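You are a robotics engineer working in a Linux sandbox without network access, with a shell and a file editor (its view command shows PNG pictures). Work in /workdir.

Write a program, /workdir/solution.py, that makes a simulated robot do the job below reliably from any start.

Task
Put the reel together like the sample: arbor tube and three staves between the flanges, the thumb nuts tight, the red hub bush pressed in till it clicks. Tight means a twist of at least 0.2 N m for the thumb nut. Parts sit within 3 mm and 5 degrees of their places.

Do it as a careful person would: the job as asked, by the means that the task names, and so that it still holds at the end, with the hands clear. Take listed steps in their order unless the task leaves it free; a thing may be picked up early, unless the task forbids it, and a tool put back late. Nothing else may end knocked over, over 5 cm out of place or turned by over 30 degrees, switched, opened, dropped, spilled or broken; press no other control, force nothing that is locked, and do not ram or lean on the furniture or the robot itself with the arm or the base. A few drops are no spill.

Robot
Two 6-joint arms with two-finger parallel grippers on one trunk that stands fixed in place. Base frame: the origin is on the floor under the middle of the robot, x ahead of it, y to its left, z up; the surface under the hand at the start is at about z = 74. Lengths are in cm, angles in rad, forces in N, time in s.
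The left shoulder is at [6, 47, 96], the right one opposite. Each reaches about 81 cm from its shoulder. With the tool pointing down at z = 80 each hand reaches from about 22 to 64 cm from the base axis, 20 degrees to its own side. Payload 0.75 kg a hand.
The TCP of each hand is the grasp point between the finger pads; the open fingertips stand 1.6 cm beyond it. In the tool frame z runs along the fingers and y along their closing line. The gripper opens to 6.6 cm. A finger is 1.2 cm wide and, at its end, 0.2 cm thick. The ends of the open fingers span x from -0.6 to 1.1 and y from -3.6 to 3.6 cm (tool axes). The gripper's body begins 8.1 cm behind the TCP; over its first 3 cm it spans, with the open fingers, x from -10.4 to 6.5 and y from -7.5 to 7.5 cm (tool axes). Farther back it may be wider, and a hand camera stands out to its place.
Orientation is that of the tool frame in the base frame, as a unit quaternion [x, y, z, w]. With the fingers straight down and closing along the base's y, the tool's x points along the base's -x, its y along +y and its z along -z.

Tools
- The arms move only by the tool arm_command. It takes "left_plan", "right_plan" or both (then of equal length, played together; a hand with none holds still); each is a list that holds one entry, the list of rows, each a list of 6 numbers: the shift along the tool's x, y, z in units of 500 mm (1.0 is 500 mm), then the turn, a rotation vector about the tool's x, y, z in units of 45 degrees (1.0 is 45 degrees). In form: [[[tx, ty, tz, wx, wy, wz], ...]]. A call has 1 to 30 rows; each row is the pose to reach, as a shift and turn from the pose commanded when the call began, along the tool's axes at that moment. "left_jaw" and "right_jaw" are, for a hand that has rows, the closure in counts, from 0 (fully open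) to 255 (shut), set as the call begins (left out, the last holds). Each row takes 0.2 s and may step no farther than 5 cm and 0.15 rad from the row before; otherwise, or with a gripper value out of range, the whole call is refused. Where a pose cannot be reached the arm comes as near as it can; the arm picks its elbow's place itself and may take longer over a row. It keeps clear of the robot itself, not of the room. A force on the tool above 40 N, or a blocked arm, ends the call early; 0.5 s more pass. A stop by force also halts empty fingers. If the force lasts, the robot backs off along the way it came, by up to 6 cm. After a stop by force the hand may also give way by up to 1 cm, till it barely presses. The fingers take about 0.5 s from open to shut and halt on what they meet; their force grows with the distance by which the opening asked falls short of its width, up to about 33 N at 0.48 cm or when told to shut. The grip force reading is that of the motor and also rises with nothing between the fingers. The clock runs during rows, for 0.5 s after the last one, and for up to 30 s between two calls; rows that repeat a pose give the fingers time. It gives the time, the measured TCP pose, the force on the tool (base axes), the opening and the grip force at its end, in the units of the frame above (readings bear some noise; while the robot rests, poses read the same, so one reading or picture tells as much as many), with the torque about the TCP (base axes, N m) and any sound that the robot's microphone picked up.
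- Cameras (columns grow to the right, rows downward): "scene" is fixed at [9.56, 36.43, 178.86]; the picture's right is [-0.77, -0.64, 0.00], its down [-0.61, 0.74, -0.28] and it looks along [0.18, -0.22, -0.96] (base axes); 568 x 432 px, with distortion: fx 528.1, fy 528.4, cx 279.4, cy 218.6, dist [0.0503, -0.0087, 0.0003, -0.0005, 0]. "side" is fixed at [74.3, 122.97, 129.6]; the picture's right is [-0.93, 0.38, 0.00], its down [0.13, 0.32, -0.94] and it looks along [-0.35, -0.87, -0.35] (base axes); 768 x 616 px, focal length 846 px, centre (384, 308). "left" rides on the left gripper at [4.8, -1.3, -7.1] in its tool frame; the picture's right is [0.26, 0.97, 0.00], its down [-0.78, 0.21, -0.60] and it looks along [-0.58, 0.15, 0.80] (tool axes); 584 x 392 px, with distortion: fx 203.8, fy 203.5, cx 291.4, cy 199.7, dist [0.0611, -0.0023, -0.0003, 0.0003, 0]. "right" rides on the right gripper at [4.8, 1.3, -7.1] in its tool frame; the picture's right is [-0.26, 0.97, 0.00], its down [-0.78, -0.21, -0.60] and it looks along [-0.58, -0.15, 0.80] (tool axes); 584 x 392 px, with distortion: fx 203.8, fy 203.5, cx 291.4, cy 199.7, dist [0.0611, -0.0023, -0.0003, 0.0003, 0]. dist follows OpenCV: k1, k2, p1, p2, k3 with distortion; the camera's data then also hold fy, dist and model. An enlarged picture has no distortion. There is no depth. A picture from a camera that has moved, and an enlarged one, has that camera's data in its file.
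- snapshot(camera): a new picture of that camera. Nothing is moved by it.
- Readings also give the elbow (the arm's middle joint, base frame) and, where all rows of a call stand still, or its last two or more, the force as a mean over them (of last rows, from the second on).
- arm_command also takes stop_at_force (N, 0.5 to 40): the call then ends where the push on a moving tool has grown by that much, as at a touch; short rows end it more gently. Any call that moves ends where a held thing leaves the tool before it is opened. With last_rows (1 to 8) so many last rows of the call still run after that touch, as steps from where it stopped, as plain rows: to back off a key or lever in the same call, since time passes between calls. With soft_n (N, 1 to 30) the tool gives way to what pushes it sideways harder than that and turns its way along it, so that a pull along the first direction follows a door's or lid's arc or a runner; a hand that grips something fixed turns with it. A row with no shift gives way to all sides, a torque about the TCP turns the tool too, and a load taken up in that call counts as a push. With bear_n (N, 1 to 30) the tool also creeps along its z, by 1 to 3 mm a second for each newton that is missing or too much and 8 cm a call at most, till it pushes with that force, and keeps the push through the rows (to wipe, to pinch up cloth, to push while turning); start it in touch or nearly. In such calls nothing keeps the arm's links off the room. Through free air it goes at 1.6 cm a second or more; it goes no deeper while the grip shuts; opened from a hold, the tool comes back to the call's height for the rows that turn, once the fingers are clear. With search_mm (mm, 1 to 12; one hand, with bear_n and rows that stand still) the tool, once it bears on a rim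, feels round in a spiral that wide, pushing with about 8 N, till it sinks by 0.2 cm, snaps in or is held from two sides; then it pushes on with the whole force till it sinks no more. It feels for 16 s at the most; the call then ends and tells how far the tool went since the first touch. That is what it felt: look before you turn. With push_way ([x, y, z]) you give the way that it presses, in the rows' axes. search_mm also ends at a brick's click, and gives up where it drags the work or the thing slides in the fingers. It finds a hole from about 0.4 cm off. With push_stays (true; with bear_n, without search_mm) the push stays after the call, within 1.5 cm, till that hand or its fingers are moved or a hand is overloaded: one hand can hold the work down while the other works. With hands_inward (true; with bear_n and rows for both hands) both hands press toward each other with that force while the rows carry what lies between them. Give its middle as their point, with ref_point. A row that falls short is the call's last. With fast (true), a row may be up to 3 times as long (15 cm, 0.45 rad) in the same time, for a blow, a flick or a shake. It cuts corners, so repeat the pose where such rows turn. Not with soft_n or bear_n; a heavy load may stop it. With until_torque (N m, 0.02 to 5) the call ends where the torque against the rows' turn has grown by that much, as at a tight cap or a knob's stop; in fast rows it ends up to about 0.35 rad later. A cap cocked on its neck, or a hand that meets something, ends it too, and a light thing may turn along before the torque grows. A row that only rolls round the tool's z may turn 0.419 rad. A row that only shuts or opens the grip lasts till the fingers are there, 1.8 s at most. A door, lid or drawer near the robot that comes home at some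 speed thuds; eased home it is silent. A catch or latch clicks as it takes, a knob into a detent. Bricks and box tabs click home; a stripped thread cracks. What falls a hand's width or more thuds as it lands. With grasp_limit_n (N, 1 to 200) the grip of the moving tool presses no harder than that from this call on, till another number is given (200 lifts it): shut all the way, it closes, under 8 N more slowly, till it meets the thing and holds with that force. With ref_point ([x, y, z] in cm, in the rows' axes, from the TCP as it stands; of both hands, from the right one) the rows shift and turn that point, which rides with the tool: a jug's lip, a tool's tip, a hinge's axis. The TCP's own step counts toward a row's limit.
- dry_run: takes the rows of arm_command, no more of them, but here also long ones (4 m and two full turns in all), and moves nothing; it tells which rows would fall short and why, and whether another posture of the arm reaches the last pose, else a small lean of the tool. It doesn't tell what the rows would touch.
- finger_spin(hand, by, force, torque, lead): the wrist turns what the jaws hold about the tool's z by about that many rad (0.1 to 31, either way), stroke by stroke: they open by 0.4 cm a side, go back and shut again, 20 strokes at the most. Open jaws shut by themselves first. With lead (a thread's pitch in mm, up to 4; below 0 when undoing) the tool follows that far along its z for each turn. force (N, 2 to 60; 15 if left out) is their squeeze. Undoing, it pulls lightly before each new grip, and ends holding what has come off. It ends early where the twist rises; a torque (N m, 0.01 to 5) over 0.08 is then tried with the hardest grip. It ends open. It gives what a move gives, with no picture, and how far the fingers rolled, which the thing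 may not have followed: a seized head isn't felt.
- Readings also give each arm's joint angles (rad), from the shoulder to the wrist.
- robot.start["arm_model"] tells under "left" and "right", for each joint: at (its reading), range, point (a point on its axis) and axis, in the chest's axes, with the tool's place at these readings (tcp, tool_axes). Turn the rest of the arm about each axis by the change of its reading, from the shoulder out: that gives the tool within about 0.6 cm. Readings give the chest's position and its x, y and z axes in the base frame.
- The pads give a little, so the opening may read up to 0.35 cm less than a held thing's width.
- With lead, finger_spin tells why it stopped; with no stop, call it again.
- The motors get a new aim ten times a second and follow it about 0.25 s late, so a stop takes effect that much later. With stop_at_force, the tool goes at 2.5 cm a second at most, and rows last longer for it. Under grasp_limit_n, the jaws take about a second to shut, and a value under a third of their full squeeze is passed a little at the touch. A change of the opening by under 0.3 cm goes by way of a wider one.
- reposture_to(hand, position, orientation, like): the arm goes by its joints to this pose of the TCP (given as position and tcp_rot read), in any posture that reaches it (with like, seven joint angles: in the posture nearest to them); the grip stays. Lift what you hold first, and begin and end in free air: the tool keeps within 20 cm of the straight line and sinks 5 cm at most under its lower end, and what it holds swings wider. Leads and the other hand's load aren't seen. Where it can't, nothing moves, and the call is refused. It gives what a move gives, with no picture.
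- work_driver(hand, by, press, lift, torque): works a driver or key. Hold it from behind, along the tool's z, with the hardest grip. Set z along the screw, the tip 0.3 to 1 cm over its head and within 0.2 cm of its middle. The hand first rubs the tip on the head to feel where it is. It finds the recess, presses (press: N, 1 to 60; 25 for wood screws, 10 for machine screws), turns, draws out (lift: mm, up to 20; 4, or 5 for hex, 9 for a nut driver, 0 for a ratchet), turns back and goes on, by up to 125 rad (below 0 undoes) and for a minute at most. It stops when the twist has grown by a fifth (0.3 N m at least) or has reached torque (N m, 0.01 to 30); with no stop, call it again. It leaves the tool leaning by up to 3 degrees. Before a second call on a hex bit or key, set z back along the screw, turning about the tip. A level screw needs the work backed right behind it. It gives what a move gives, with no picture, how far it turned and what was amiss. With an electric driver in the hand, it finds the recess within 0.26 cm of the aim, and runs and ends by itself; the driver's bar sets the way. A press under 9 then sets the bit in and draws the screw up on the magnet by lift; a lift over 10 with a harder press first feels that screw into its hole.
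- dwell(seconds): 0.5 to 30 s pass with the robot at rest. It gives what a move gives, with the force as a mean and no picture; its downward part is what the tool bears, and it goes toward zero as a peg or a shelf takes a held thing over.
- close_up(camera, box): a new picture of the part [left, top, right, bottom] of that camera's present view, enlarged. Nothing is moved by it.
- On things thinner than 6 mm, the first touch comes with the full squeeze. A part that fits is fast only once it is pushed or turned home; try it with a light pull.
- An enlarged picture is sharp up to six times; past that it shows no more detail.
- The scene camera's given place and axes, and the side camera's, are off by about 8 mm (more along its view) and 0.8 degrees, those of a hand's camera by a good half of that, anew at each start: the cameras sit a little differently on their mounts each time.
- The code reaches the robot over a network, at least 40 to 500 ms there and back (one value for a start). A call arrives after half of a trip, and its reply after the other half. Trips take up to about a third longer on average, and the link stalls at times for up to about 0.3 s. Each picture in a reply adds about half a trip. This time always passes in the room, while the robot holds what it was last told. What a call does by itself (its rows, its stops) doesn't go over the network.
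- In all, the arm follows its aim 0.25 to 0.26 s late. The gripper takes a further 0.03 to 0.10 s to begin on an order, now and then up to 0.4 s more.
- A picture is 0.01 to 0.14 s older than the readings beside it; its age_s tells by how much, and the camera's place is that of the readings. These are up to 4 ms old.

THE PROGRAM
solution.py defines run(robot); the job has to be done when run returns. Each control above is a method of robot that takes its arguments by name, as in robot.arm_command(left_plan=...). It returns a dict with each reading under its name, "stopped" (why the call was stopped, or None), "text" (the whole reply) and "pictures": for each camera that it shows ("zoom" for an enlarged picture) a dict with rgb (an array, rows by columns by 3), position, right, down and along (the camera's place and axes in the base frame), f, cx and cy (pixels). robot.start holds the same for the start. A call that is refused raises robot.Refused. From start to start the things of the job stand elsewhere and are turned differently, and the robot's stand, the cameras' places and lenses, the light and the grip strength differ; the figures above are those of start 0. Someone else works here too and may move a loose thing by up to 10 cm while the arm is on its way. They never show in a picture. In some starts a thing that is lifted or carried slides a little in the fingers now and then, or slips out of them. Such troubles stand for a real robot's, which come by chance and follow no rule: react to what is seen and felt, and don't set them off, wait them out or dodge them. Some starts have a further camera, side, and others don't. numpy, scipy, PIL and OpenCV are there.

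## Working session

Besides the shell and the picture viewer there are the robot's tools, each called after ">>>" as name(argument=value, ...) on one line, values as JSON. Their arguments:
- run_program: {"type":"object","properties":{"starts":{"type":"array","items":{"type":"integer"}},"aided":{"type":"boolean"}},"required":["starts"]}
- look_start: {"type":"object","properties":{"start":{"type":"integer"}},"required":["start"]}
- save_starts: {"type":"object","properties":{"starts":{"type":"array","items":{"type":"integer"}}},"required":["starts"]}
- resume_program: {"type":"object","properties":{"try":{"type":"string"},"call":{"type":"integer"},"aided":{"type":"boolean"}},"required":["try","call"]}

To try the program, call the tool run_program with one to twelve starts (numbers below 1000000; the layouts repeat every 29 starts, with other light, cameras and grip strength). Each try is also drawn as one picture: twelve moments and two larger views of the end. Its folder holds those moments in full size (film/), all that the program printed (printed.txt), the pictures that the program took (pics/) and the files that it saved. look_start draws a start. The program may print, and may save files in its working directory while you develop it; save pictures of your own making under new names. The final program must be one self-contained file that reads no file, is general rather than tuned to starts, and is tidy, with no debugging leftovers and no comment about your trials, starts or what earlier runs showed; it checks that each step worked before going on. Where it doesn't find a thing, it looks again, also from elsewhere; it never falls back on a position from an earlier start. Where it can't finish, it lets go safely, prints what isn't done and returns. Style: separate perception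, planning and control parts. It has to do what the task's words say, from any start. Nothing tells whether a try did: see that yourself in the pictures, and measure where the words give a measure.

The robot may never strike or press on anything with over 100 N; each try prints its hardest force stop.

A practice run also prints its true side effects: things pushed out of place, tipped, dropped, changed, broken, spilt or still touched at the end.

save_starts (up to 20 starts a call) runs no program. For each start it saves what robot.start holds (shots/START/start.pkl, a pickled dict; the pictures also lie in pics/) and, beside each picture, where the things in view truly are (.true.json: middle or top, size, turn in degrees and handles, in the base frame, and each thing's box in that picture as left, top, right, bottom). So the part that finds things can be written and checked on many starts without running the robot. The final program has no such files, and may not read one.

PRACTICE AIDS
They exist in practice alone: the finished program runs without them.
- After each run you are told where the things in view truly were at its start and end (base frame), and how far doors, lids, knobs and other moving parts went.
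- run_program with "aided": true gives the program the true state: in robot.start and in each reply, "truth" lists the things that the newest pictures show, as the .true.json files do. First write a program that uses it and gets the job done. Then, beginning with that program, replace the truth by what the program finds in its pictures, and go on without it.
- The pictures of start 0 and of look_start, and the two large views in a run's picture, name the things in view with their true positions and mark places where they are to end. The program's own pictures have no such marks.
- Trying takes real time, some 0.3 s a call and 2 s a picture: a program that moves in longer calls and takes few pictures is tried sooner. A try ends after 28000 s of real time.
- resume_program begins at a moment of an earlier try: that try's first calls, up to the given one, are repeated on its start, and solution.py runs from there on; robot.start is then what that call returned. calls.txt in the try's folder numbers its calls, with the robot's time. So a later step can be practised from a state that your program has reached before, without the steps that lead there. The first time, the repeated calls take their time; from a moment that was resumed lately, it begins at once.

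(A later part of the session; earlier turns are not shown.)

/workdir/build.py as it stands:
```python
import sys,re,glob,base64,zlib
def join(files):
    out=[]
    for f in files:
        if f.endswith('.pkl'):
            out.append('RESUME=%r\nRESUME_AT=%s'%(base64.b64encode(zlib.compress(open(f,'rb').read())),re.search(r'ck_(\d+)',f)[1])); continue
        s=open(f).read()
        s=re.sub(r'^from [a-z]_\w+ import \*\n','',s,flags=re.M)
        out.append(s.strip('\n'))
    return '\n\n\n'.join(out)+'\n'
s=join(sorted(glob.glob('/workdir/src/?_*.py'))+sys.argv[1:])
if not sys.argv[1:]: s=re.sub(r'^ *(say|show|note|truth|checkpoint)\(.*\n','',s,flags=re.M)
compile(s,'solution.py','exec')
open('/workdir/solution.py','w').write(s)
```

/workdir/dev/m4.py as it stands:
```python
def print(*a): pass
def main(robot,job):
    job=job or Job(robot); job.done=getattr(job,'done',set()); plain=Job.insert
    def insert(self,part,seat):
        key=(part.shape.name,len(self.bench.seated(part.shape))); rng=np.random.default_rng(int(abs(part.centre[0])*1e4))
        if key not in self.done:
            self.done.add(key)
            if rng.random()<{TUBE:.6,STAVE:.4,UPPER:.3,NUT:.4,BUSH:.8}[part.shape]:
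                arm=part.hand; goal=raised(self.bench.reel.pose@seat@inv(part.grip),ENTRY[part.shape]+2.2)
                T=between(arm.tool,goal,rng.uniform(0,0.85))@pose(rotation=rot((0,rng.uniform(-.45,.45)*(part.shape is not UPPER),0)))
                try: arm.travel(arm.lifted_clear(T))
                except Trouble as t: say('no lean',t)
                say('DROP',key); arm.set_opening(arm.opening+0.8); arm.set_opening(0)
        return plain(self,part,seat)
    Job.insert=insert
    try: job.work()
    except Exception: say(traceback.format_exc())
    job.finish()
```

```bash
cd /workdir && cp solution.py final_candidate3.py && rm -rf src_bak4 && cp -r src src_bak4 && python build.py dev/devkit.py dev/m4.py; cat > D <<'E'
#!/bin/bash
cd /workdir; for r in runs/$1_*; do echo $r; grep -E "DROP|TROUBLE|RESULT|Error" $r/log.txt | sed 's/stopped in row.*: the held/held/' | cut -c1-80 | uniq -f1 -c | sed 's/^ *//'; done
E
chmod +x D
```

```text
(no output)
```

>>> run_program(starts=[233,237,240,244,248,251,255,258], aided=true)

```text
start 233: the program ran to its end; ended at 1392 s after 718 calls; force stops 0; side effects: none; picture: runs/046_start233/film.png
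truly, at the start (base frame, cm): lower reel flange middle [51.9, 11.0, 78.6], turned -96.0 degrees; arbor tube middle [32.7, -6.4, 77.6], turned -22.0 degrees; upper reel flange middle [48.6, 36.2, 75.3], turned -99.0 degrees; barrel stave middle [52.5, -9.6, 77.0], turned -160.0 degrees; barrel stave middle [58.4, -21.1, 77.0], turned -74.0 degrees; barrel stave middle [63.0, -31.0, 77.0], turned -84.0 degrees; hub bush middle [35.2, 14.9, 75.2], turned -124.0 degrees; thumb nut middle [43.8, -15.4, 75.2], turned -96.0 degrees; thumb nut middle [40.5, -20.4, 75.2], turned -96.0 degrees; thumb nut middle [34.8, -25.9, 75.2], turned -84.0 degrees
truly, at the end (base frame, cm): lower reel flange middle [35.2, -4.1, 78.6], turned -93.0 degrees; arbor tube middle [35.2, -4.0, 78.1], turned 168.0 degrees; upper reel flange middle [35.2, -4.2, 82.1], turned -93.0 degrees; barrel stave middle [33.2, 0.0, 77.9], turned 117.0 degrees; barrel stave middle [39.7, -4.3, 77.9], turned -3.0 degrees; barrel stave middle [32.7, -8.0, 77.9], turned -122.0 degrees; hub bush middle [35.3, -4.2, 83.3], turned -140.0 degrees; thumb nut middle [40.2, -4.4, 83.0], turned 130.0 degrees; thumb nut middle [32.9, 0.4, 83.0], turned -124.0 degrees; thumb nut middle [32.5, -8.3, 83.0], turned -81.0 degrees

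start 237: the program ran to its end; ended at 450 s after 291 calls; force stops 0; side effects: none; picture: runs/046_start237/film.png
truly, at the start (base frame, cm): lower reel flange middle [53.8, 2.6, 78.6], turned -92.0 degrees; arbor tube middle [53.8, -19.6, 77.6], turned 179.0 degrees; upper reel flange middle [60.2, 26.7, 75.3], turned -78.0 degrees; barrel stave middle [65.4, -16.5, 77.0], turned 35.0 degrees; barrel stave middle [53.7, -27.0, 77.0], turned -82.0 degrees; barrel stave middle [67.0, -31.9, 77.0], turned -114.0 degrees; hub bush middle [42.8, 18.3, 75.2], turned -91.0 degrees; thumb nut middle [42.1, -23.1, 75.2], turned -94.0 degrees; thumb nut middle [35.9, -23.4, 75.2], turned 68.0 degrees; thumb nut middle [55.1, -40.1, 75.2], turned 1.0 degrees
truly, at the end (base frame, cm): lower reel flange middle [42.4, -8.6, 78.6], turned -106.0 degrees; arbor tube middle [42.4, -8.6, 78.1], turned -168.0 degrees; upper reel flange middle [60.2, 26.7, 75.3], turned -78.0 degrees; barrel stave middle [65.4, -16.5, 77.0], turned 35.0 degrees; barrel stave middle [46.8, -9.9, 77.9], turned -17.0 degrees; barrel stave middle [66.9, -36.7, 75.6], turned -12.0 degrees; hub bush middle [42.8, 18.3, 75.2], turned -91.0 degrees; thumb nut middle [42.1, -23.1, 75.2], turned -94.0 degrees; thumb nut middle [35.9, -23.4, 75.2], turned 68.0 degrees; thumb nut middle [54.0, -42.0, 75.2], turned 1.0 degrees

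start 240: the program ran to its end; ended at 864 s after 647 calls; force stops 0; side effects: none; picture: runs/046_start240/film.png
truly, at the start (base frame, cm): lower reel flange middle [49.4, -2.5, 78.6], turned -90.0 degrees; arbor tube middle [31.4, -16.5, 77.6], turned 106.0 degrees; upper reel flange middle [46.4, 28.6, 75.3], turned -48.0 degrees; barrel stave middle [44.8, -21.3, 77.0], turned -108.0 degrees; barrel stave middle [60.1, -18.5, 77.0], turned -86.0 degrees; barrel stave middle [57.9, -37.8, 77.0], turned 123.0 degrees; hub bush middle [32.0, 1.1, 75.2], turned -102.0 degrees; thumb nut middle [44.3, -30.7, 75.2], turned -4.0 degrees; thumb nut middle [36.6, -31.3, 75.2], turned -70.0 degrees; thumb nut middle [38.3, -37.0, 75.2], turned 19.0 degrees
truly, at the end (base frame, cm): lower reel flange middle [41.8, -9.9, 78.6], turned -91.0 degrees; arbor tube middle [54.0, -21.0, 78.0], turned -50.0 degrees; upper reel flange middle [46.4, 28.6, 75.3], turned -48.0 degrees; barrel stave middle [45.3, -43.2, 77.0], turned 95.0 degrees; barrel stave middle [60.2, -18.5, 77.0], turned -86.0 degrees; barrel stave middle [64.6, -41.4, 77.0], turned 124.0 degrees; hub bush middle [32.0, 1.1, 75.2], turned -102.0 degrees; thumb nut middle [44.3, -30.7, 75.2], turned -4.0 degrees; thumb nut middle [36.6, -31.3, 75.2], turned -70.0 degrees; thumb nut middle [38.3, -37.0, 75.2], turned 19.0 degrees

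start 244: the program ran to its end; ended at 1187 s after 614 calls; force stops 0; side effects: none; picture: runs/046_start244/film.png
truly, at the start (base frame, cm): lower reel flange middle [52.0, -0.6, 78.6], turned -94.0 degrees; arbor tube middle [37.0, -18.7, 77.6], turned -57.0 degrees; upper reel flange middle [50.8, 28.8, 75.3], turned -54.0 degrees; barrel stave middle [48.0, -16.7, 77.0], turned 97.0 degrees; barrel stave middle [62.6, -15.4, 77.0], turned -82.0 degrees; barrel stave middle [57.9, -33.5, 77.0], turned 112.0 degrees; hub bush middle [33.8, 21.4, 75.2], turned -75.0 degrees; thumb nut middle [44.3, -26.8, 75.2], turned -91.0 degrees; thumb nut middle [33.7, -27.6, 75.2], turned -97.0 degrees; thumb nut middle [41.2, -32.4, 75.2], turned -105.0 degrees
truly, at the end (base frame, cm): lower reel flange middle [38.0, -5.7, 78.6], turned -120.0 degrees; arbor tube middle [38.0, -5.7, 78.1], turned 30.0 degrees; upper reel flange middle [43.3, 7.8, 78.9], turned -94.0 degrees; barrel stave middle [42.1, -8.0, 77.9], turned -31.0 degrees; barrel stave middle [38.1, -1.2, 77.9], turned 90.0 degrees; barrel stave middle [34.0, -7.9, 77.9], turned -151.0 degrees; hub bush middle [33.8, 21.4, 75.2], turned -75.0 degrees; thumb nut middle [44.3, -26.8, 75.2], turned -91.0 degrees; thumb nut middle [33.7, -27.6, 75.2], turned -97.0 degrees; thumb nut middle [41.2, -32.4, 75.2], turned -105.0 degrees

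start 248: the program ran to its end; ended at 2413 s after 936 calls; force stops 0; side effects: none; picture: runs/046_start248/film.png
truly, at the start (base frame, cm): lower reel flange middle [52.2, 0.3, 78.6], turned -104.0 degrees; arbor tube middle [34.6, -10.9, 77.6], turned 108.0 degrees; upper reel flange middle [56.5, 29.4, 75.3], turned -62.0 degrees; barrel stave middle [62.4, -17.9, 77.0], turned -74.0 degrees; barrel stave middle [54.1, -25.6, 77.0], turned -99.0 degrees; barrel stave middle [49.1, -38.3, 77.0], turned -71.0 degrees; hub bush middle [32.6, 17.8, 75.2], turned -103.0 degrees; thumb nut middle [42.9, -19.5, 75.2], turned -93.0 degrees; thumb nut middle [38.2, -25.4, 75.2], turned -59.0 degrees; thumb nut middle [31.0, -35.9, 75.2], turned -36.0 degrees
truly, at the end (base frame, cm): lower reel flange middle [38.2, -8.5, 78.6], turned -109.0 degrees; arbor tube middle [38.2, -8.5, 78.1], turned 12.0 degrees; upper reel flange middle [38.2, -8.5, 82.1], turned -108.0 degrees; barrel stave middle [37.2, -4.0, 77.9], turned 102.0 degrees; barrel stave middle [34.7, -11.5, 77.9], turned -138.0 degrees; barrel stave middle [42.6, -9.9, 77.9], turned -20.0 degrees; hub bush middle [38.2, -8.5, 83.3], turned -79.0 degrees; thumb nut middle [34.4, -11.8, 83.0], turned 176.0 degrees; thumb nut middle [42.9, -10.1, 83.0], turned -67.0 degrees; thumb nut middle [37.2, -3.6, 83.0], turned -34.0 degrees

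start 251: the program ran to its end; ended at 942 s after 518 calls; force stops 0; side effects: none; picture: runs/046_start251/film.png
truly, at the start (base frame, cm): lower reel flange middle [51.0, 6.8, 78.6], turned -174.0 degrees; arbor tube middle [35.9, -9.7, 77.6], turned -75.0 degrees; upper reel flange middle [58.8, 37.5, 75.3], turned -98.0 degrees; barrel stave middle [58.3, -8.8, 77.0], turned -104.0 degrees; barrel stave middle [61.1, -21.1, 77.0], turned -68.0 degrees; barrel stave middle [46.8, -29.3, 77.0], turned -35.0 degrees; hub bush middle [42.0, 26.1, 75.2], turned -98.0 degrees; thumb nut middle [45.1, -15.4, 75.2], turned -64.0 degrees; thumb nut middle [38.3, -24.8, 75.2], turned -79.0 degrees; thumb nut middle [39.0, -32.1, 75.2], turned -167.0 degrees
truly, at the end (base frame, cm): lower reel flange middle [42.6, -10.1, 78.6], turned 167.0 degrees; arbor tube middle [42.5, -10.1, 78.1], turned -179.0 degrees; upper reel flange middle [58.8, 37.5, 75.3], turned -98.0 degrees; barrel stave middle [70.0, -44.5, 75.6], turned -155.0 degrees; barrel stave middle [47.1, -8.7, 77.9], turned 17.0 degrees; barrel stave middle [41.5, -14.6, 77.9], turned -102.0 degrees; hub bush middle [42.0, 26.1, 75.2], turned -98.0 degrees; thumb nut middle [55.6, -44.6, 75.2], turned -109.0 degrees; thumb nut middle [38.3, -24.8, 75.2], turned -79.0 degrees; thumb nut middle [39.0, -32.1, 75.2], turned -167.0 degrees

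start 255: the program ran to its end; ended at 730 s after 749 calls; force stops 0; side effects: none; picture: runs/046_start255/film.png
truly, at the start (base frame, cm): lower reel flange middle [48.5, -8.9, 78.6], turned -81.0 degrees; arbor tube middle [30.4, -12.3, 77.6], turned 87.0 degrees; upper reel flange middle [47.5, 17.6, 75.3], turned -60.0 degrees; barrel stave middle [48.3, -25.7, 77.0], turned -72.0 degrees; barrel stave middle [61.8, -24.1, 77.0], turned -93.0 degrees; barrel stave middle [37.4, -41.8, 77.0], turned -103.0 degrees; hub bush middle [28.3, 1.4, 75.2], turned -62.0 degrees; thumb nut middle [36.6, -30.9, 75.2], turned -60.0 degrees; thumb nut middle [25.8, -27.0, 75.2], turned -107.0 degrees; thumb nut middle [25.4, -36.6, 75.2], turned -76.0 degrees
truly, at the end (base frame, cm): lower reel flange middle [48.5, -8.9, 78.6], turned -81.0 degrees; arbor tube middle [30.4, -12.3, 77.6], turned 87.0 degrees; upper reel flange middle [47.5, 17.6, 75.3], turned -60.0 degrees; barrel stave middle [48.3, -25.7, 77.0], turned -72.0 degrees; barrel stave middle [61.8, -24.1, 77.0], turned -93.0 degrees; barrel stave middle [37.4, -41.8, 77.0], turned -103.0 degrees; hub bush middle [28.3, 1.4, 75.2], turned -62.0 degrees; thumb nut middle [36.6, -30.9, 75.2], turned -60.0 degrees; thumb nut middle [25.8, -27.0, 75.2], turned -107.0 degrees; thumb nut middle [25.4, -36.6, 75.2], turned -76.0 degrees

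start 258: the program ran to its end; ended at 1489 s after 766 calls; force stops 0; side effects: none; picture: runs/046_start258/film.png
truly, at the start (base frame, cm): lower reel flange middle [43.0, 4.0, 78.6], turned -83.0 degrees; arbor tube middle [21.0, -4.3, 77.6], turned -108.0 degrees; upper reel flange middle [43.8, 31.7, 75.3], turned -78.0 degrees; barrel stave middle [43.5, -10.8, 77.0], turned -91.0 degrees; barrel stave middle [56.5, -14.7, 77.0], turned -99.0 degrees; barrel stave middle [40.5, -20.6, 77.0], turned -84.0 degrees; hub bush middle [23.5, 19.9, 75.2], turned -83.0 degrees; thumb nut middle [21.6, -14.5, 75.2], turned -127.0 degrees; thumb nut middle [22.7, -21.9, 75.2], turned -109.0 degrees; thumb nut middle [29.2, -22.0, 75.2], turned -97.0 degrees; sample reel middle [71.8, 5.5, 79.3], turned -90.0 degrees
truly, at the end (base frame, cm): lower reel flange middle [33.6, -7.7, 78.6], turned -88.0 degrees; arbor tube middle [33.7, -7.7, 78.0], turned -59.0 degrees; upper reel flange middle [33.7, -7.7, 82.1], turned -88.0 degrees; barrel stave middle [31.5, -11.7, 77.9], turned -118.0 degrees; barrel stave middle [31.2, -3.8, 77.9], turned 121.0 degrees; barrel stave middle [38.2, -7.4, 77.9], turned 2.0 degrees; hub bush middle [33.7, -7.7, 83.3], turned 53.0 degrees; thumb nut middle [31.3, -12.1, 83.0], turned -114.0 degrees; thumb nut middle [31.0, -3.4, 83.0], turned -71.0 degrees; thumb nut middle [38.6, -7.5, 83.0], turned -84.0 degrees
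```

```bash
cd /workdir && cp final_candidate3.py solution.py; ./D 046 | grep -v "slipped out"
```

```text
runs/046_start233
1 [97] DROP ('arbor tube', 0)
1 [718] RESULT []
runs/046_start237
1 [143] DROP ('stave', 1)
9 [176] TROUBLE the stave cannot be reached
1 [291] RESULT ['fit the stave', 'fit the stave', 'fit the upper flange', 'fit the
runs/046_start240
1 [69] TROUBLE the right arm held thing left the tool; the commanded pose is now t
1 [144] DROP ('arbor tube', 0)
8 [213] TROUBLE the reel is not where it was
1 [647] RESULT ['fit the arbor tube', 'fit the stave', 'fit the stave', 'fit the s
runs/046_start244
1 [88] DROP ('arbor tube', 0)
1 [186] TROUBLE the right arm held thing left the tool; the commanded pose is now 
3 [230] TROUBLE the stave is not where it was
1 [302] TROUBLE the stave lies otherwise than it seemed
1 [316] TROUBLE the right arm held thing left the tool; the commanded pose is now 
1 [351] TROUBLE the stave lies otherwise than it seemed
1 [478] DROP ('upper flange', 0)
1 [498] TROUBLE the upper flange is not where it was
8 [516] TROUBLE the reel is not where it was
1 [614] RESULT ['fit the upper flange', 'fit the thumb nut', 'fit the thumb nut', 
runs/046_start248
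1 [100] DROP ('arbor tube', 0)
1 [330] DROP ('thumb nut', 0)
1 [467] TROUBLE the thumb nut is not where it was
1 [497] TROUBLE the reel is not where it was
1 [521] TROUBLE the right arm held thing left the tool; the commanded pose is now 
1 [789] DROP ('hub bush', 0)
2 [804] TROUBLE the hub bush is not where it was
3 [830] TROUBLE the hub bush lies otherwise than it seemed
3 [839] TROUBLE the hub bush is not where it was
1 [936] RESULT []
runs/046_start251
1 [133] DROP ('arbor tube', 0)
1 [208] TROUBLE the stave is not where it was
1 [267] DROP ('stave', 1)
1 [364] DROP ('stave', 2)
9 [418] TROUBLE the stave cannot be reached
1 [518] RESULT ['fit the stave', 'fit the upper flange', 'fit the thumb nut', 'fit
runs/046_start255
10 [114] TROUBLE the reel is not where it was
1 [749] RESULT ['fit the arbor tube', 'fit the stave', 'fit the stave', 'fit the s
runs/046_start258
1 [145] DROP ('stave', 1)
1 [650] DROP ('hub bush', 0)
1 [766] RESULT []
```

```bash
cd /workdir && ls && ./L runs/046_start255 | head -80
```

```text
D
L
R
S
V
build.py
dev
final_candidate1.py
final_candidate2.py
final_candidate3.py
mont.py
pics
runs
shots
solution.py
src
src_bak1
src_bak2
src_bak3
src_bak4
start0
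sub.py
truth.txt
truthlist.py
view
runs/046_start255
[1] CHECKPOINT 9 False
[2] sync right True [ 0.04 0.02 0.01 0. -0. -0. ]
[4] sync left True [-0.04 0.06 -0.03 0. 0. -0. ]
[7] find lower flange [47. -7. 75.] 0.95 0.0
[12] mount 0.8972972972972973
[13] v1 fix 0.92 0.0031 [ 0.55 -0.95 -1.23 -0.02 0.03 0.02]
[13] rms [0. 0. 0. 0. 0. 0.]
[15] v2 fix 0.91 0.0034 [ 0.11 0.16 0.23 0.01 0. -0. ]
[15] rms [0.1 0.2 0.1 0.1 0.8 1.1]
[17] v3 fix 0.93 0.0035 [ 0.01 0. 0.06 0. -0. -0. ]
[17] rms [0. 0.4 0.4 0.2 0.5 1.1]
[20] v4 fix 0.94 0.0047 [-0. -0.09 0.03 0. 0. -0.01]
[20] rms [0.3 0.9 0.5 0.3 0.3 1. ]
[22] v5 fix 0.91 0.0037 [-0.08 0.04 -0.05 0. 0. -0. ]
[22] rms [0.6 0.7 0.5 0.4 0.2 1.1]
[24] v6 fix 0.90 0.0039 [ 0.05 -0.25 0.02 -0. -0. 0. ]
[24] rms [0.7 1.3 0.5 0.7 0.4 0.9]
[26] v7 fix 0.90 0.0038 [-0.05 0.02 -0.05 0. -0. 0. ]
[26] rms [0.7 1.2 0.5 0.7 0.5 0.9]
[26] left 7 off [ 15. 2. 9. -47. -18. 40.] base [-0.07 0.05 0.28] mount [-0.044 -0.321 0.039 -0. 0.001 0.003] [48.54 -8.51 74.45]
[32] mount 0.9267015706806283
[33] v8 fix 0.91 0.0036 [-0.18 0.56 0.14 0.04 -0.01 -0.01]
[33] rms [0. 0. 0. 0. 0. 0.]
[35] v9 fix 0.92 0.0034 [-0.18 0.32 0.08 0. 0. 0. ]
[35] rms [0.3 0.4 0.1 0.4 0. 0.9]
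[37] v10 fix 0.96 0.0040 [-0.03 0.02 0.2 -0. -0. 0. ]
[37] rms [0.8 0.8 0.5 1.1 1.1 0.8]
[40] v11 fix 0.95 0.0034 [ 0.08 0.08 0.09 -0. 0.01 0. ]
[40] rms [0.7 0.7 0.6 0.8 1.2 1. ]
[42] v12 fix 0.92 0.0030 [0.07 0.09 0.03 0. 0. 0. ]
[42] rms [0.6 0.8 0.7 0.9 0.8 1. ]
[44] v13 fix 0.90 0.0044 [ 0.09 0.03 -0.11 -0. 0. 0. ]
[44] rms [0.6 0.9 1.2 0.9 0.7 0.9]
[46] v14 fix 0.90 0.0041 [ 0.07 0.16 -0.03 0. 0. 0. ]
[46] rms [0.6 1. 1.1 0.9 0.8 0.9]
[46] right 7 off [ 1. 2. -4. -3. 49. 2.] base [0.56 0.31 0.1 ] mount [-0.05 -0.431 0.11 -0.002 -0.002 0.004] [48.2 -8.62 74.45]
[49] find lower flange [47. -7. 75.] 0.95 0.0
[51] find lower flange [48. -8. 75.] 0.95 0.0
[52] find upper flange [46. 18. 75.] 0.91 0.0
[53] find hub bush [29. 1. 75.] 0.92 0.0
[54] find arbor tube [ 31. -14. 78.] 0.57 0.0
[55] find stave [ 38. -43. 77.] 0.12 0.0
[56] find stave [ 49. -26. 77.] 0.16 0.0
[57] find stave [ 64. -24. 77.] 0.92 0.0
[58] find stave [ 21. -11. 77.] 0.0 False
[59] find stave [21. -2. 77.] 0.0 False
[60] find thumb nut [ 26. -27. 75.] 0.79 0.0
[61] find thumb nut [ 25. -37. 75.] 0.79 0.0
[62] find thumb nut [ 37. -31. 75.] 0.82 0.0
[63] v15 reel 0.96 [ 0.119 -0.08 -0.377 0.005 0. 0. ] [0.98]
[63] v16 seat stave 0.15 [ 0.026 -0.006 0.237 0.003 0.015 0.296] gain -0.29
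[64] v17 reel 0.96 [ 0.003 -0.008 -0.035 0.004 0.001 0.002] [0.97]
[64] v18 seat stave 0.19 [-0.001 0.023 -0.084 -0.004 -0.002 0.01 ] gain -0.17
[65] v19 reel 0.95 [-0.003 -0.002 0.009 0.004 0.001 -0.002] [0.96]
[65] v20 seat stave 0.12 [-0.003 0.019 -0.131 -0.007 -0.001 -0.319] gain -0.22
[67] find_on stave [47. 18. 76.] 0.0
[68] find_on stave [45. 19. 76.] 0.0
[69] find_on stave [50. 20. 76.] 0.0
[70] find_on stave [47. 14. 76.] 0.0
[72] find_on stave [48. -9. 76.] 0.27
[73] find_on stave [46. -4. 76.] 0.07
[74] find_on stave [56. -7. 76.] 0.33
[75] find_on stave [ 48. -13. 76.] 0.0
[78] find lower flange [ 41. -14. 75.] 0.26 0.0
[79] find lower flange [49. -7. 75.] 0.92 0.0
[80] find stave [ 52. -25. 77.] 0.38 1.57
[81] find stave [ 69. -13. 77.] 0.36 0.0
[82] v21 reel 0.90 [-0.041 -0.005 0.054 -0.004 -0.005 -0.007] [0.92]
[82] v22 seat stave 0.12 [ 0.005 0.006 0.119 -0. 0.004 -0.312] gain -0.38
[83] v23 reel 0.93 [ 0.019 0.042 -0.013 -0.005 -0.004 0.008] [0.94]
[83] v24 seat stave 0.21 [ 0.009 0.014 0.26 -0.004 0.002 0.264] gain -0.27
[84] v25 reel 0.92 [ 0.002 -0.013 -0.008 -0.006 -0.004 -0. ] [0.93]
[84] v26 seat stave 0.25 [-0.003 -0.034 0.118 -0.008 0.011 -0.001] gain -0.27
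[86] find_on stave [51. 28. 76.] 0.04
[87] find_on stave [48. 16. 76.] 0.02
[88] find_on stave [47. 14. 76.] 0.03
[89] find_on stave [52. 20. 76.] 0.02
[91] find_on stave [48. -9. 76.] 0.17
[92] find_on stave [ 46. -12. 76.] 0.35
```

```bash
cd /workdir && wc -l src/*.py && cat src/i_job.py
```

```text
   101 src/a_geometry.py
   224 src/b_shapes.py
   314 src/c_fitting.py
   192 src/d_hand.py
   221 src/e_finding.py
   314 src/f_sight.py
   260 src/g_planning.py
   193 src/h_arm.py
   462 src/i_job.py
  2281 total
from g_planning import *
from h_arm import *
# ======================================================================
# Control: the job
# ======================================================================

STROKE = 2.7
# Twist read at the wrist for a tight nut: the 0.2 N m asked for, the wrist's own friction and a margin.
TIGHT = 0.35
# Tries in a row that may fail to bring the job any further.
PATIENCE = 9


def latched(sounds):
    """Tells whether a catch was heard to take, and not heard to let go again."""
    return max(sounds.rfind("snap"), sounds.rfind("click")) > sounds.rfind("pop")


class Job:
    """Puts the reel together, step by step."""

    def __init__(self, robot):
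        self.robot = robot
        self.right, self.left = self.arms = [Arm(robot, side) for side in ("right", "left")]
        self.cameras = {arm: HandCamera(robot, arm) for arm in self.arms}
        self.scene, self.bench = Camera(robot, "scene"), Bench()
        self.calibrated = self.shaken = False
        self.watched_reel = None

    def arm_for(self, shape):
        return self.left if shape in (UPPER, BUSH) else self.right

    def other(self, arm):
        return self.left if arm is self.right else self.right

    def use(self, arm):
        """Parks every arm but the given one."""
        for other in self.arms:
            if other is not arm:
                other.park()

    def overviews(self):
        """Yields cameras with pictures of the table: the scene camera, then each hand's from several places."""
        self.use(None)
        overview = self.scene.shoot()
        self.bench.find_table(overview)
        yield self.scene, overview
        for arm, camera in self.cameras.items():
            self.use(arm)
            for tool in lookouts(arm.linkage):
                arm.travel(tool, opening=FULL_OPENING)
                yield camera, camera.shoot()

    def locate_reel(self):
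        """Returns the camera that has found the lower flange, and where."""
        for camera, overview in self.overviews():
            if self.bench.find_reel(camera, overview):
                return camera, self.bench.reel.pose
        raise Trouble("the lower flange is not to be seen")

    def take_stock(self):
        """Finds the reel and all parts that are not yet fast on it anew."""
        bench = self.bench
        bench.parts = bench.seated()
        seen = covered = False
        if bench.missing(UPPER) and not bench.missing(STAVE):
            self.use(self.right)
            seen = covered = bench.find_cover(self.watch_reel())
        for camera, overview in self.overviews():
            seen |= covered or bench.find_reel(camera, overview)
            if seen and bench.find_parts(camera, overview):
                break
        bench.vacant.clear()
        say("STOCK", [(p.shape.name[-4:], *p.centre.round(1).tolist(), round(tilt_of(p.pose), 2)) for p in bench.all_parts() if not p.fast])
        truth()
        if not seen:
            raise Trouble("the reel is not to be seen")

    def prepare(self):
        """Calibrates the arms and the cameras on the bare lower flange."""
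        _, before = self.locate_reel()
        self.calibrate(self.left, 2.0)
        self.calibrate(self.right, 0.3)
        measured = self.bench.reel.pose
        camera, after = self.locate_reel()
        if camera is self.scene:
            if norm(gap(after, before)[:3]) > 0.6:
                raise Trouble("the lower flange has been moved")
            camera.offset += gap(measured, after)[:3]
        self.calibrated = True
        self.take_stock()

    def calibrate(self, arm, doubt):
        """Finds the errors of an arm and its camera; the flange may be off by about the doubt."""
        self.use(arm)
        camera, flange = self.cameras[arm], self.bench.reel.pose
        camera.fixes, mount_known = [], False
        for tool in calibration_poses(arm.linkage, flange[:3, 3]):
            arm.travel(arm.linkage.drawn_in(tool))
            mount_known = mount_known or camera.calibrate_mount()
            if mount_known and camera.take_fix(self.bench.reel.pose):
                self.bench.move_reel(camera.calibrate_arm(flange, doubt))
        say(arm.side, len(camera.fixes), "off", (arm.linkage.offsets * 1000).round(), "base", arm.linkage.base.round(2), "mount", gap(camera.mount, camera.given_mount).round(3), self.bench.reel.centre.round(2))
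        if len(camera.fixes) < 4:
            raise Trouble(f"the {arm.side} camera does not make out its fingers or the lower flange")

    def observe(self, arm, part, doubt=2.0):
        camera = self.cameras[arm]
        if part is self.bench.reel:
            self.bench.view_reel(camera.shoot(), doubt=doubt)
        else:
            self.bench.refresh(camera.shoot(), part, doubt)

    def grasp(self, arm, part, hold):
        """Closes the fingers on a part, after two looks at it on the way."""
        self.use(arm)
        arm.linkage.tried.append(part.pose @ hold.tool)
        top = apply(part.pose, part.shape.hull)[:, 2].max()
        hover = max(top - apply(part.pose @ hold.tool, PINCH)[2], 0.8) + 2.0
        arm.travel(raised(part.pose @ hold.tool, hover), opening=hold.opening)
        self.observe(arm, part)
        arm.home_in(raised(part.pose @ hold.tool, hover - 0.7), (hold.opening - hold.width) / 7)
        arm.glide(part.pose @ hold.tool, 0.8)
        if norm(arm.miss(part.pose @ hold.tool, PINCH)) > 1.5:
            raise Trouble(f"the hand does not get to the {part.shape.name}")
        self.observe(arm, part, 0.7)
        arm.home_in(part.pose @ hold.tool, 0.08)
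        say("grasp miss", arm.miss(part.pose @ hold.tool, PINCH).round(2))
        arm.set_opening(0)
        say("width", arm.opening, hold.width, arm.reading("grip_force"))
        if not -0.5 < arm.opening - hold.width < 0.3 or arm.opening < 0.15:
            raise Trouble(f"the fingers missed the {part.shape.name}")
        arm.linkage.tried.clear()

    def pick(self, arm, part, hold):
        self.grasp(arm, part, hold)
        grip = inv(arm.tool) @ part.pose
        part.grip = shifted(grip, [0, -apply(grip @ hold.tool, PINCH)[1], 0])
        part.hand, part.source, arm.held = arm, part.pose, part
        arm.glide(raised(arm.tool, 3), 1.0)

    def release(self, arm, play):
        """Takes the push off, opens the fingers a little and draws them up."""
        part, arm.held = arm.held, None
        if part:
            part.pose, part.grip = arm.tool @ part.grip, None
        arm.press(0)
        arm.set_opening(arm.opening + play)
        arm.glide(raised(arm.tool, 4.5), 0.8)

    def put_down(self, part, place):
        """Sets a held part down in a pose and lets go."""
        arm = part.hand
        arm.travel(raised(place @ inv(part.grip), 2.0))
        view_grip(self.cameras[arm].shoot(), part, 0.3)
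        arm.glide(raised(place @ inv(part.grip), -0.1), 0.4, free=False)
        self.release(arm, 1.4)
        part.pose = place

    def set_aside(self, part, reel_goal):
        """Moves a loose part to where it is handier; if it is hemmed in, moves a neighbour or the reel instead."""
        near = [other for other in self.bench.parts if other.loose and norm(other.centre - part.centre) < 14]
        for other in sorted(near, key=lambda other: norm(other.centre - part.centre)):
            user = self.arm_for(other.shape)
            for arm in (user, self.other(user)):
                plan = plan_move(self.bench, other, arm.linkage, user.linkage, reel_goal)
                if plan.hold:
                    say("move", other.shape.name, round(tilt_of(other.pose), 2), round(tilt_of(plan.place), 2), plan.place[:3, 3].round(), plan.hold.width)
                    self.pick(arm, other, plan.hold)
                    self.put_down(other, plan.place)
                    self.observe(arm, other)
                    return
        retreat = plan_retreat(self.bench, part)
        if retreat is not None:
            self.drag_reel(retreat)
        raise Trouble(f"the {part.shape.name} cannot be reached")

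    def drag_reel(self, goal):
        """Slides the reel over the table to a goal, or half the way there."""
        bench = self.bench
        for arm, share in itertools.product(self.arms, (1.0, 0.5)):
            shift = share * (goal[:3, 3] - bench.reel.pose[:3, 3]) * [1, 1, 0]
            cost, hold = plan_drag(arm.linkage, bench, shift)
            if cost < math.inf:
                self.grasp(arm, bench.reel, hold)
                grip = inv(arm.tool) @ bench.reel.pose
                arm.glide(shifted(arm.tool, shift), 0.7, free=False)
                bench.move_reel(arm.tool @ grip)
                self.release(arm, 1.6)
                bench.view_reel(self.cameras[arm].shoot(), doubt=3.0, twist=1.05)
                return
        raise Trouble("the reel cannot be reached")

    def bring_reel(self):
        """Draws the reel to where both arms can work on it."""
        linkages = (self.right.linkage, self.left.linkage)
        for _ in range(4):
            if work_margin(*linkages, self.bench.reel.pose) > 0 and self.bench.from_edge(self.bench.reel.centre) > 5.8:
                return
            goal, blockers = plan_work_spot(self.bench, *linkages)
            say("work spot", goal[:2, 3], [p.shape.name for p in blockers])
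            for part in blockers:
                self.set_aside(part, goal)
            self.drag_reel(goal)
        raise Trouble("the reel did not come within reach")

    def fetch(self, shape):
        """Picks up a loose part in a hold that suits its seat."""
        bench, arm = self.bench, self.arm_for(shape)
        for _ in range(5):
            parts = sorted((part for part in bench.of_shape(shape) if part.loose),
                           key=lambda part: norm(part.centre - arm.linkage.shoulder))
            if not parts:
                raise Trouble(f"no loose {shape.name} is to be seen")
            parts = [part for part in parts if norm((part.centre - bench.reel.centre)[:2]) < LOWER.radius + 2] or parts
            for part in parts:
                plan = plan_fitting(arm.linkage, bench, part, bench.reel.pose, bench.all_parts(part))
                if plan.hold and part.standing:
                    self.pick(arm, part, plan.hold)
                    return part
            self.set_aside(parts[0], bench.reel.pose)
        raise Trouble(f"there is no way to take the {shape.name} to the reel")

    def aim(self, part, seat, doubt=0.5, twist=0.0, slip=0.3):
        """Looks at the reel and at a held part; returns the tool's pose that would put the part on a seat.

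        The upper flange hides the rods from the hand that holds it, so the other hand watches it.
        """
        if part.shape is UPPER:
            view_grip(self.watch_reel(), part, slip)
            return self.watched_reel @ seat @ inv(part.grip)
        picture = self.cameras[part.hand].shoot()
        part.pose = part.hand.tool @ part.grip
        reel = self.bench.view_reel(picture, doubt, twist, [part])
        if part.shape is TUBE:
            # The rim of the socket looks much like the tube's lower end.
            cover_edges(picture, LOWER, reel)
        view_grip(picture, part, slip)
        return reel @ seat @ inv(part.grip)

    def watch_reel(self):
        """A picture of the whole reel, taken by the right hand from beside it."""
        arm, reel = self.right, self.bench.reel
        stance = watching_pose(arm.linkage, reel.pose)
        if norm(gap(stance, arm.tool)) > 3:
            arm.travel(stance, opening=FULL_OPENING)
        return self.cameras[arm].shoot(reel.centre + 5 * UP, 13)

    def choose_seat(self, part):
        """The free seat that a held part is easiest to bring to, turned to suit the hand."""
        bench, arm = self.bench, part.hand
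        loose = [other for other in bench.parts if other.loose]
        places = [bench.reel.pose @ seat for seat in bench.free_seats(part.shape)]
        cost, place = best_stance(arm.linkage, part.shape, places, inv(part.grip), 0.0, arm.opening, loose)
        if cost == math.inf:
            raise Trouble(f"the {part.shape.name} cannot be brought to its seat")
        return inv(bench.reel.pose) @ place

    def insert(self, part, seat):
        """Takes a held part to a seat and starts it there; returns the tool's pose for the part at home."""
        arm, entry = part.hand, ENTRY[part.shape]
        depth = 0.55 if part.shape is NUT else 0.8
        lower_end = part.shape.middle - seat[2, 2] * part.shape.middle
        arm.travel(raised(self.bench.reel.pose @ seat @ inv(part.grip), entry + 2.2))
        home = self.aim(part, seat, doubt=2.0, twist=0.1)
        arm.home_in(raised(home, entry + 0.8), 0.15, apply(part.grip, lower_end))
        for attempt in range(10):
            home = shifted(self.aim(part, seat), heading(2.4 * attempt) * 0.03 * max(attempt - 2, 0))
            arm.home_in(raised(home, entry + 0.35), 0.06, apply(part.grip, lower_end))
            say("over", arm.miss(raised(home, entry), apply(part.grip, lower_end)).round(2))
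            arm.glide(raised(home, entry - depth), 0.2, free=False)
            say("down", arm.miss(raised(home, entry), apply(part.grip, lower_end)).round(2), arm.reading("wrist_force"))
            home = self.aim(part, seat)
            short = -arm.miss(home, apply(part.grip, lower_end))
            say("seen", part.shape.name, (short - UP * entry).round(2), gap(arm.tool, home)[3:].round(3))
            if short[2] < entry - 0.3 and norm(short[:2]) < 0.4 and tilt_of(arm.tool @ inv(home)) < max(
                    SEAT_LEEWAY[part.shape].turn / 2, 0.06):
                return home
            arm.glide(raised(arm.tool, 0.9), 0.3)
        raise Trouble(f"the {part.shape.name} does not go in")

    def set_in(self, part, seat):
        """Lowers a held part onto its seat, lets go and checks how it sits."""
        arm = part.hand
        arm.sounds = ""
        home = self.insert(part, seat)
        if part.shape is STAVE:
            arm.glide(raised(home, 1.2), 0.4, free=False)
            home = self.aim(part, seat, slip=0.08)
            arm.glide(raised(home, 0.6), 0.3, free=False)
        arm.glide(raised(home, -0.3), 0.3, free=False)
        say("home", arm.miss(home, part.grip[:3, 3]).round(2), arm.reading("wrist_force"))
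        self.release(arm, 0.9)
        self.inspect(part, seat)
        part.fast = part.shape is not BUSH or latched(arm.sounds)

    def inspect(self, part, seat, **doubts):
        """Checks from beside the reel that a part sits in its place."""
        self.use(self.right)
        self.bench.check_seat(self.watch_reel(), part, seat, **doubts)
        if part not in self.bench.parts:
            raise Trouble(f"the {part.shape.name} is not on the reel")
        if part.seat is None:
            raise Misjudged(f"the {part.shape.name} sits askew")

    def centre_on(self, part, height, tolerance):
        """Brings the right hand's axis over a part on the reel, the fingertips a height over its seat."""
        arm = self.right
        reel = self.bench.view_reel(self.cameras[arm].shoot(), doubt=1.0)
        goal = tool_pose(apply(reel @ part.seat, UP * height), azimuth_of(arm.tool), held_at=TIPS)
        say("centre", arm.miss(goal, TIPS).round(2))
        arm.home_in(goal, tolerance, TIPS)

    def start_nut(self, nut, seat):
        arm = self.right
        arm.glide(raised(self.insert(nut, seat), 0.65), 0.2, free=False)
        nut.seat, nut.grip, arm.held = seat, None, None
        self.run_down(nut, 4)

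    def run_down(self, nut, least):
        """Spins a nut down its rod till the twist rises, bearing down on it so that the reel does not turn along."""
        arm, snug = self.right, False
        for stroke in range(11):
            arm.press(0)
            arm.set_opening(3.6)
            arm.roll(-STROKE - arm.joints[5])
            self.centre_on(nut, 1.0, 0.16)
            self.grip_nut()
            arm.press(6)
            snug = not arm.roll(STROKE - arm.joints[5], 0.2, until_torque=0.08) and stroke >= least
            say("stroke", arm.twist, arm.opening, arm.reading("wrist_force"))
            if snug:
                break
        self.release(arm, 0.9)
        if not snug:
            self.bench.parts.remove(nut)
            raise Trouble("the thumb nut does not run down")
        self.inspect(nut, nut.seat, doubt=4.0, twist=0.9)

    def tighten(self, nut):
        """Grips a nut deep in the fingers and turns it, bearing down so that the reel stays put."""
        arm, twists = self.right, []
        self.use(arm)
        toward = bearing(nut.centre - arm.linkage.shoulder)
        beside_hub = toward + wrap(bearing(nut.centre - self.bench.reel.centre) - toward, math.pi)
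        arm.travel(tool_pose(apply(nut.pose, UP * 5.2), beside_hub + 0.35, held_at=TIPS), opening=3.6)
        for height in (3.8, 1.3, 0.4):
            self.centre_on(nut, height, 0.1)
        self.grip_nut()
        arm.press(8)
        while len(twists) < 9 and sum(twists[-2:]) < 2 * TIGHT + 0.08:
            arm.roll(0.12)
            twists.append(arm.twist)
        say("TWISTS", twists, arm.opening)
        nut.fast = sum(sorted(twists)[-2:]) > 2 * TIGHT
        if max(twists) < 0.2:
            self.run_down(nut, 0)
        else:
            self.release(arm, 1.1)
            self.bench.view_reel(self.cameras[arm].shoot(), doubt=3.0, twist=0.8)

    def grip_nut(self):
        self.right.set_opening(0)
        if not 1.95 < self.right.opening < 2.8:
            raise Trouble("the fingers missed the thumb nut")

    def press_home(self, bush):
        """Bears down on the bush with the fingertips, harder and harder, till it clicks."""
        arm = self.right
        self.use(arm)
        toward = bearing(bush.centre - arm.linkage.shoulder)
        arm.travel(tool_pose(apply(bush.pose, UP * 6.0), toward, held_at=TIPS), opening=3.1)
        self.centre_on(bush, 4.0, 0.08)
        arm.sounds = ""
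        arm.glide(raised(arm.tool, -1.8), 0.3, free=False)
        for force in (8, 14, 20, 26):
            arm.press(force)
            say("press", force, apply(arm.tool, TIPS).round(2), arm.reading("wrist_force"), arm.opening)
            if latched(arm.sounds):
                break
        self.release(arm, 0.0)
        self.inspect(bush, bush.seat)
        bush.fast = latched(arm.sounds)

    def fit(self, shape):
        """Takes a loose part to the reel and puts it on."""
        part = self.fetch(shape)
        if shape is UPPER:
            self.watched_reel = self.bench.view_reel(self.watch_reel(), twist=0.5)
        put_on = self.start_nut if shape is NUT else self.set_in
        put_on(part, self.choose_seat(part))

    def open_steps(self):
        """What is still to be done, in order: a description, a method and its argument."""
        steps = []
        for shape in SEATS:
            steps += [(f"fit the {shape.name}", self.fit, shape)] * len(self.bench.free_seats(shape))
            for part in self.bench.seated(shape):
                if not part.fast:
                    steps.append((f"fasten the {shape.name}", self.fasten, part))
        return steps

    def fasten(self, part):
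        """Makes a part fast that is already on its seat."""
        if part.shape is NUT:
            self.tighten(part)
        elif part.shape is BUSH:
            self.press_home(part)
        else:
            self.inspect(part, part.seat)
            part.fast = True

    def free_hands(self):
        """Puts back what a hand still holds and draws the fingers off the work."""
        for arm in self.arms:
            if arm.held and arm.opening > 0.15:
                self.put_down(arm.held, arm.held.source)
            elif arm.held or arm.tool[2, 3] < CLEAR_HEIGHT + 1:
                self.release(arm, 1.0)

    def work(self):
        """Does the open steps in turn; after any trouble it frees the hands and takes stock."""
        in_vain, least = 0, math.inf
        while steps := self.open_steps():
            left = sum(1 + (action == self.fit) for _, action, _ in steps)
            in_vain, least = (0, left) if left < least else (in_vain + 1, least)
            if in_vain > PATIENCE:
                return
            checkpoint(self, f"{len(steps)} {self.shaken}")
            try:
                if self.shaken:
                    self.free_hands()
                if not self.calibrated:
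                    self.prepare()
                elif self.shaken:
                    self.take_stock()
                self.shaken = False
                self.bring_reel()
                _, action, subject = self.open_steps()[0]
                action(subject)
                truth("lower", getattr(subject, "shape", subject).name.split()[-1])
            except (Trouble, ValueError, self.robot.Refused) as trouble:
                say("TROUBLE", trouble)
                print(f"Trouble: {trouble}")
                self.shaken = not isinstance(trouble, Misjudged)

    def finish(self):
        """Leaves the hands empty and clear, and tells what is not done."""
        for action in (self.free_hands, self.free_hands, self.right.park, self.left.park):
            with contextlib.suppress(Trouble, ValueError, self.robot.Refused):
                action()
        undone = [description for description, _, _ in self.open_steps()]
        say("RESULT", undone)
        print(f"Not done: {', '.join(undone)}." if undone else "The reel is put together.")


def run(robot):
    job = Job(robot)
    try:
        job.work()
    finally:
        job.finish()
```

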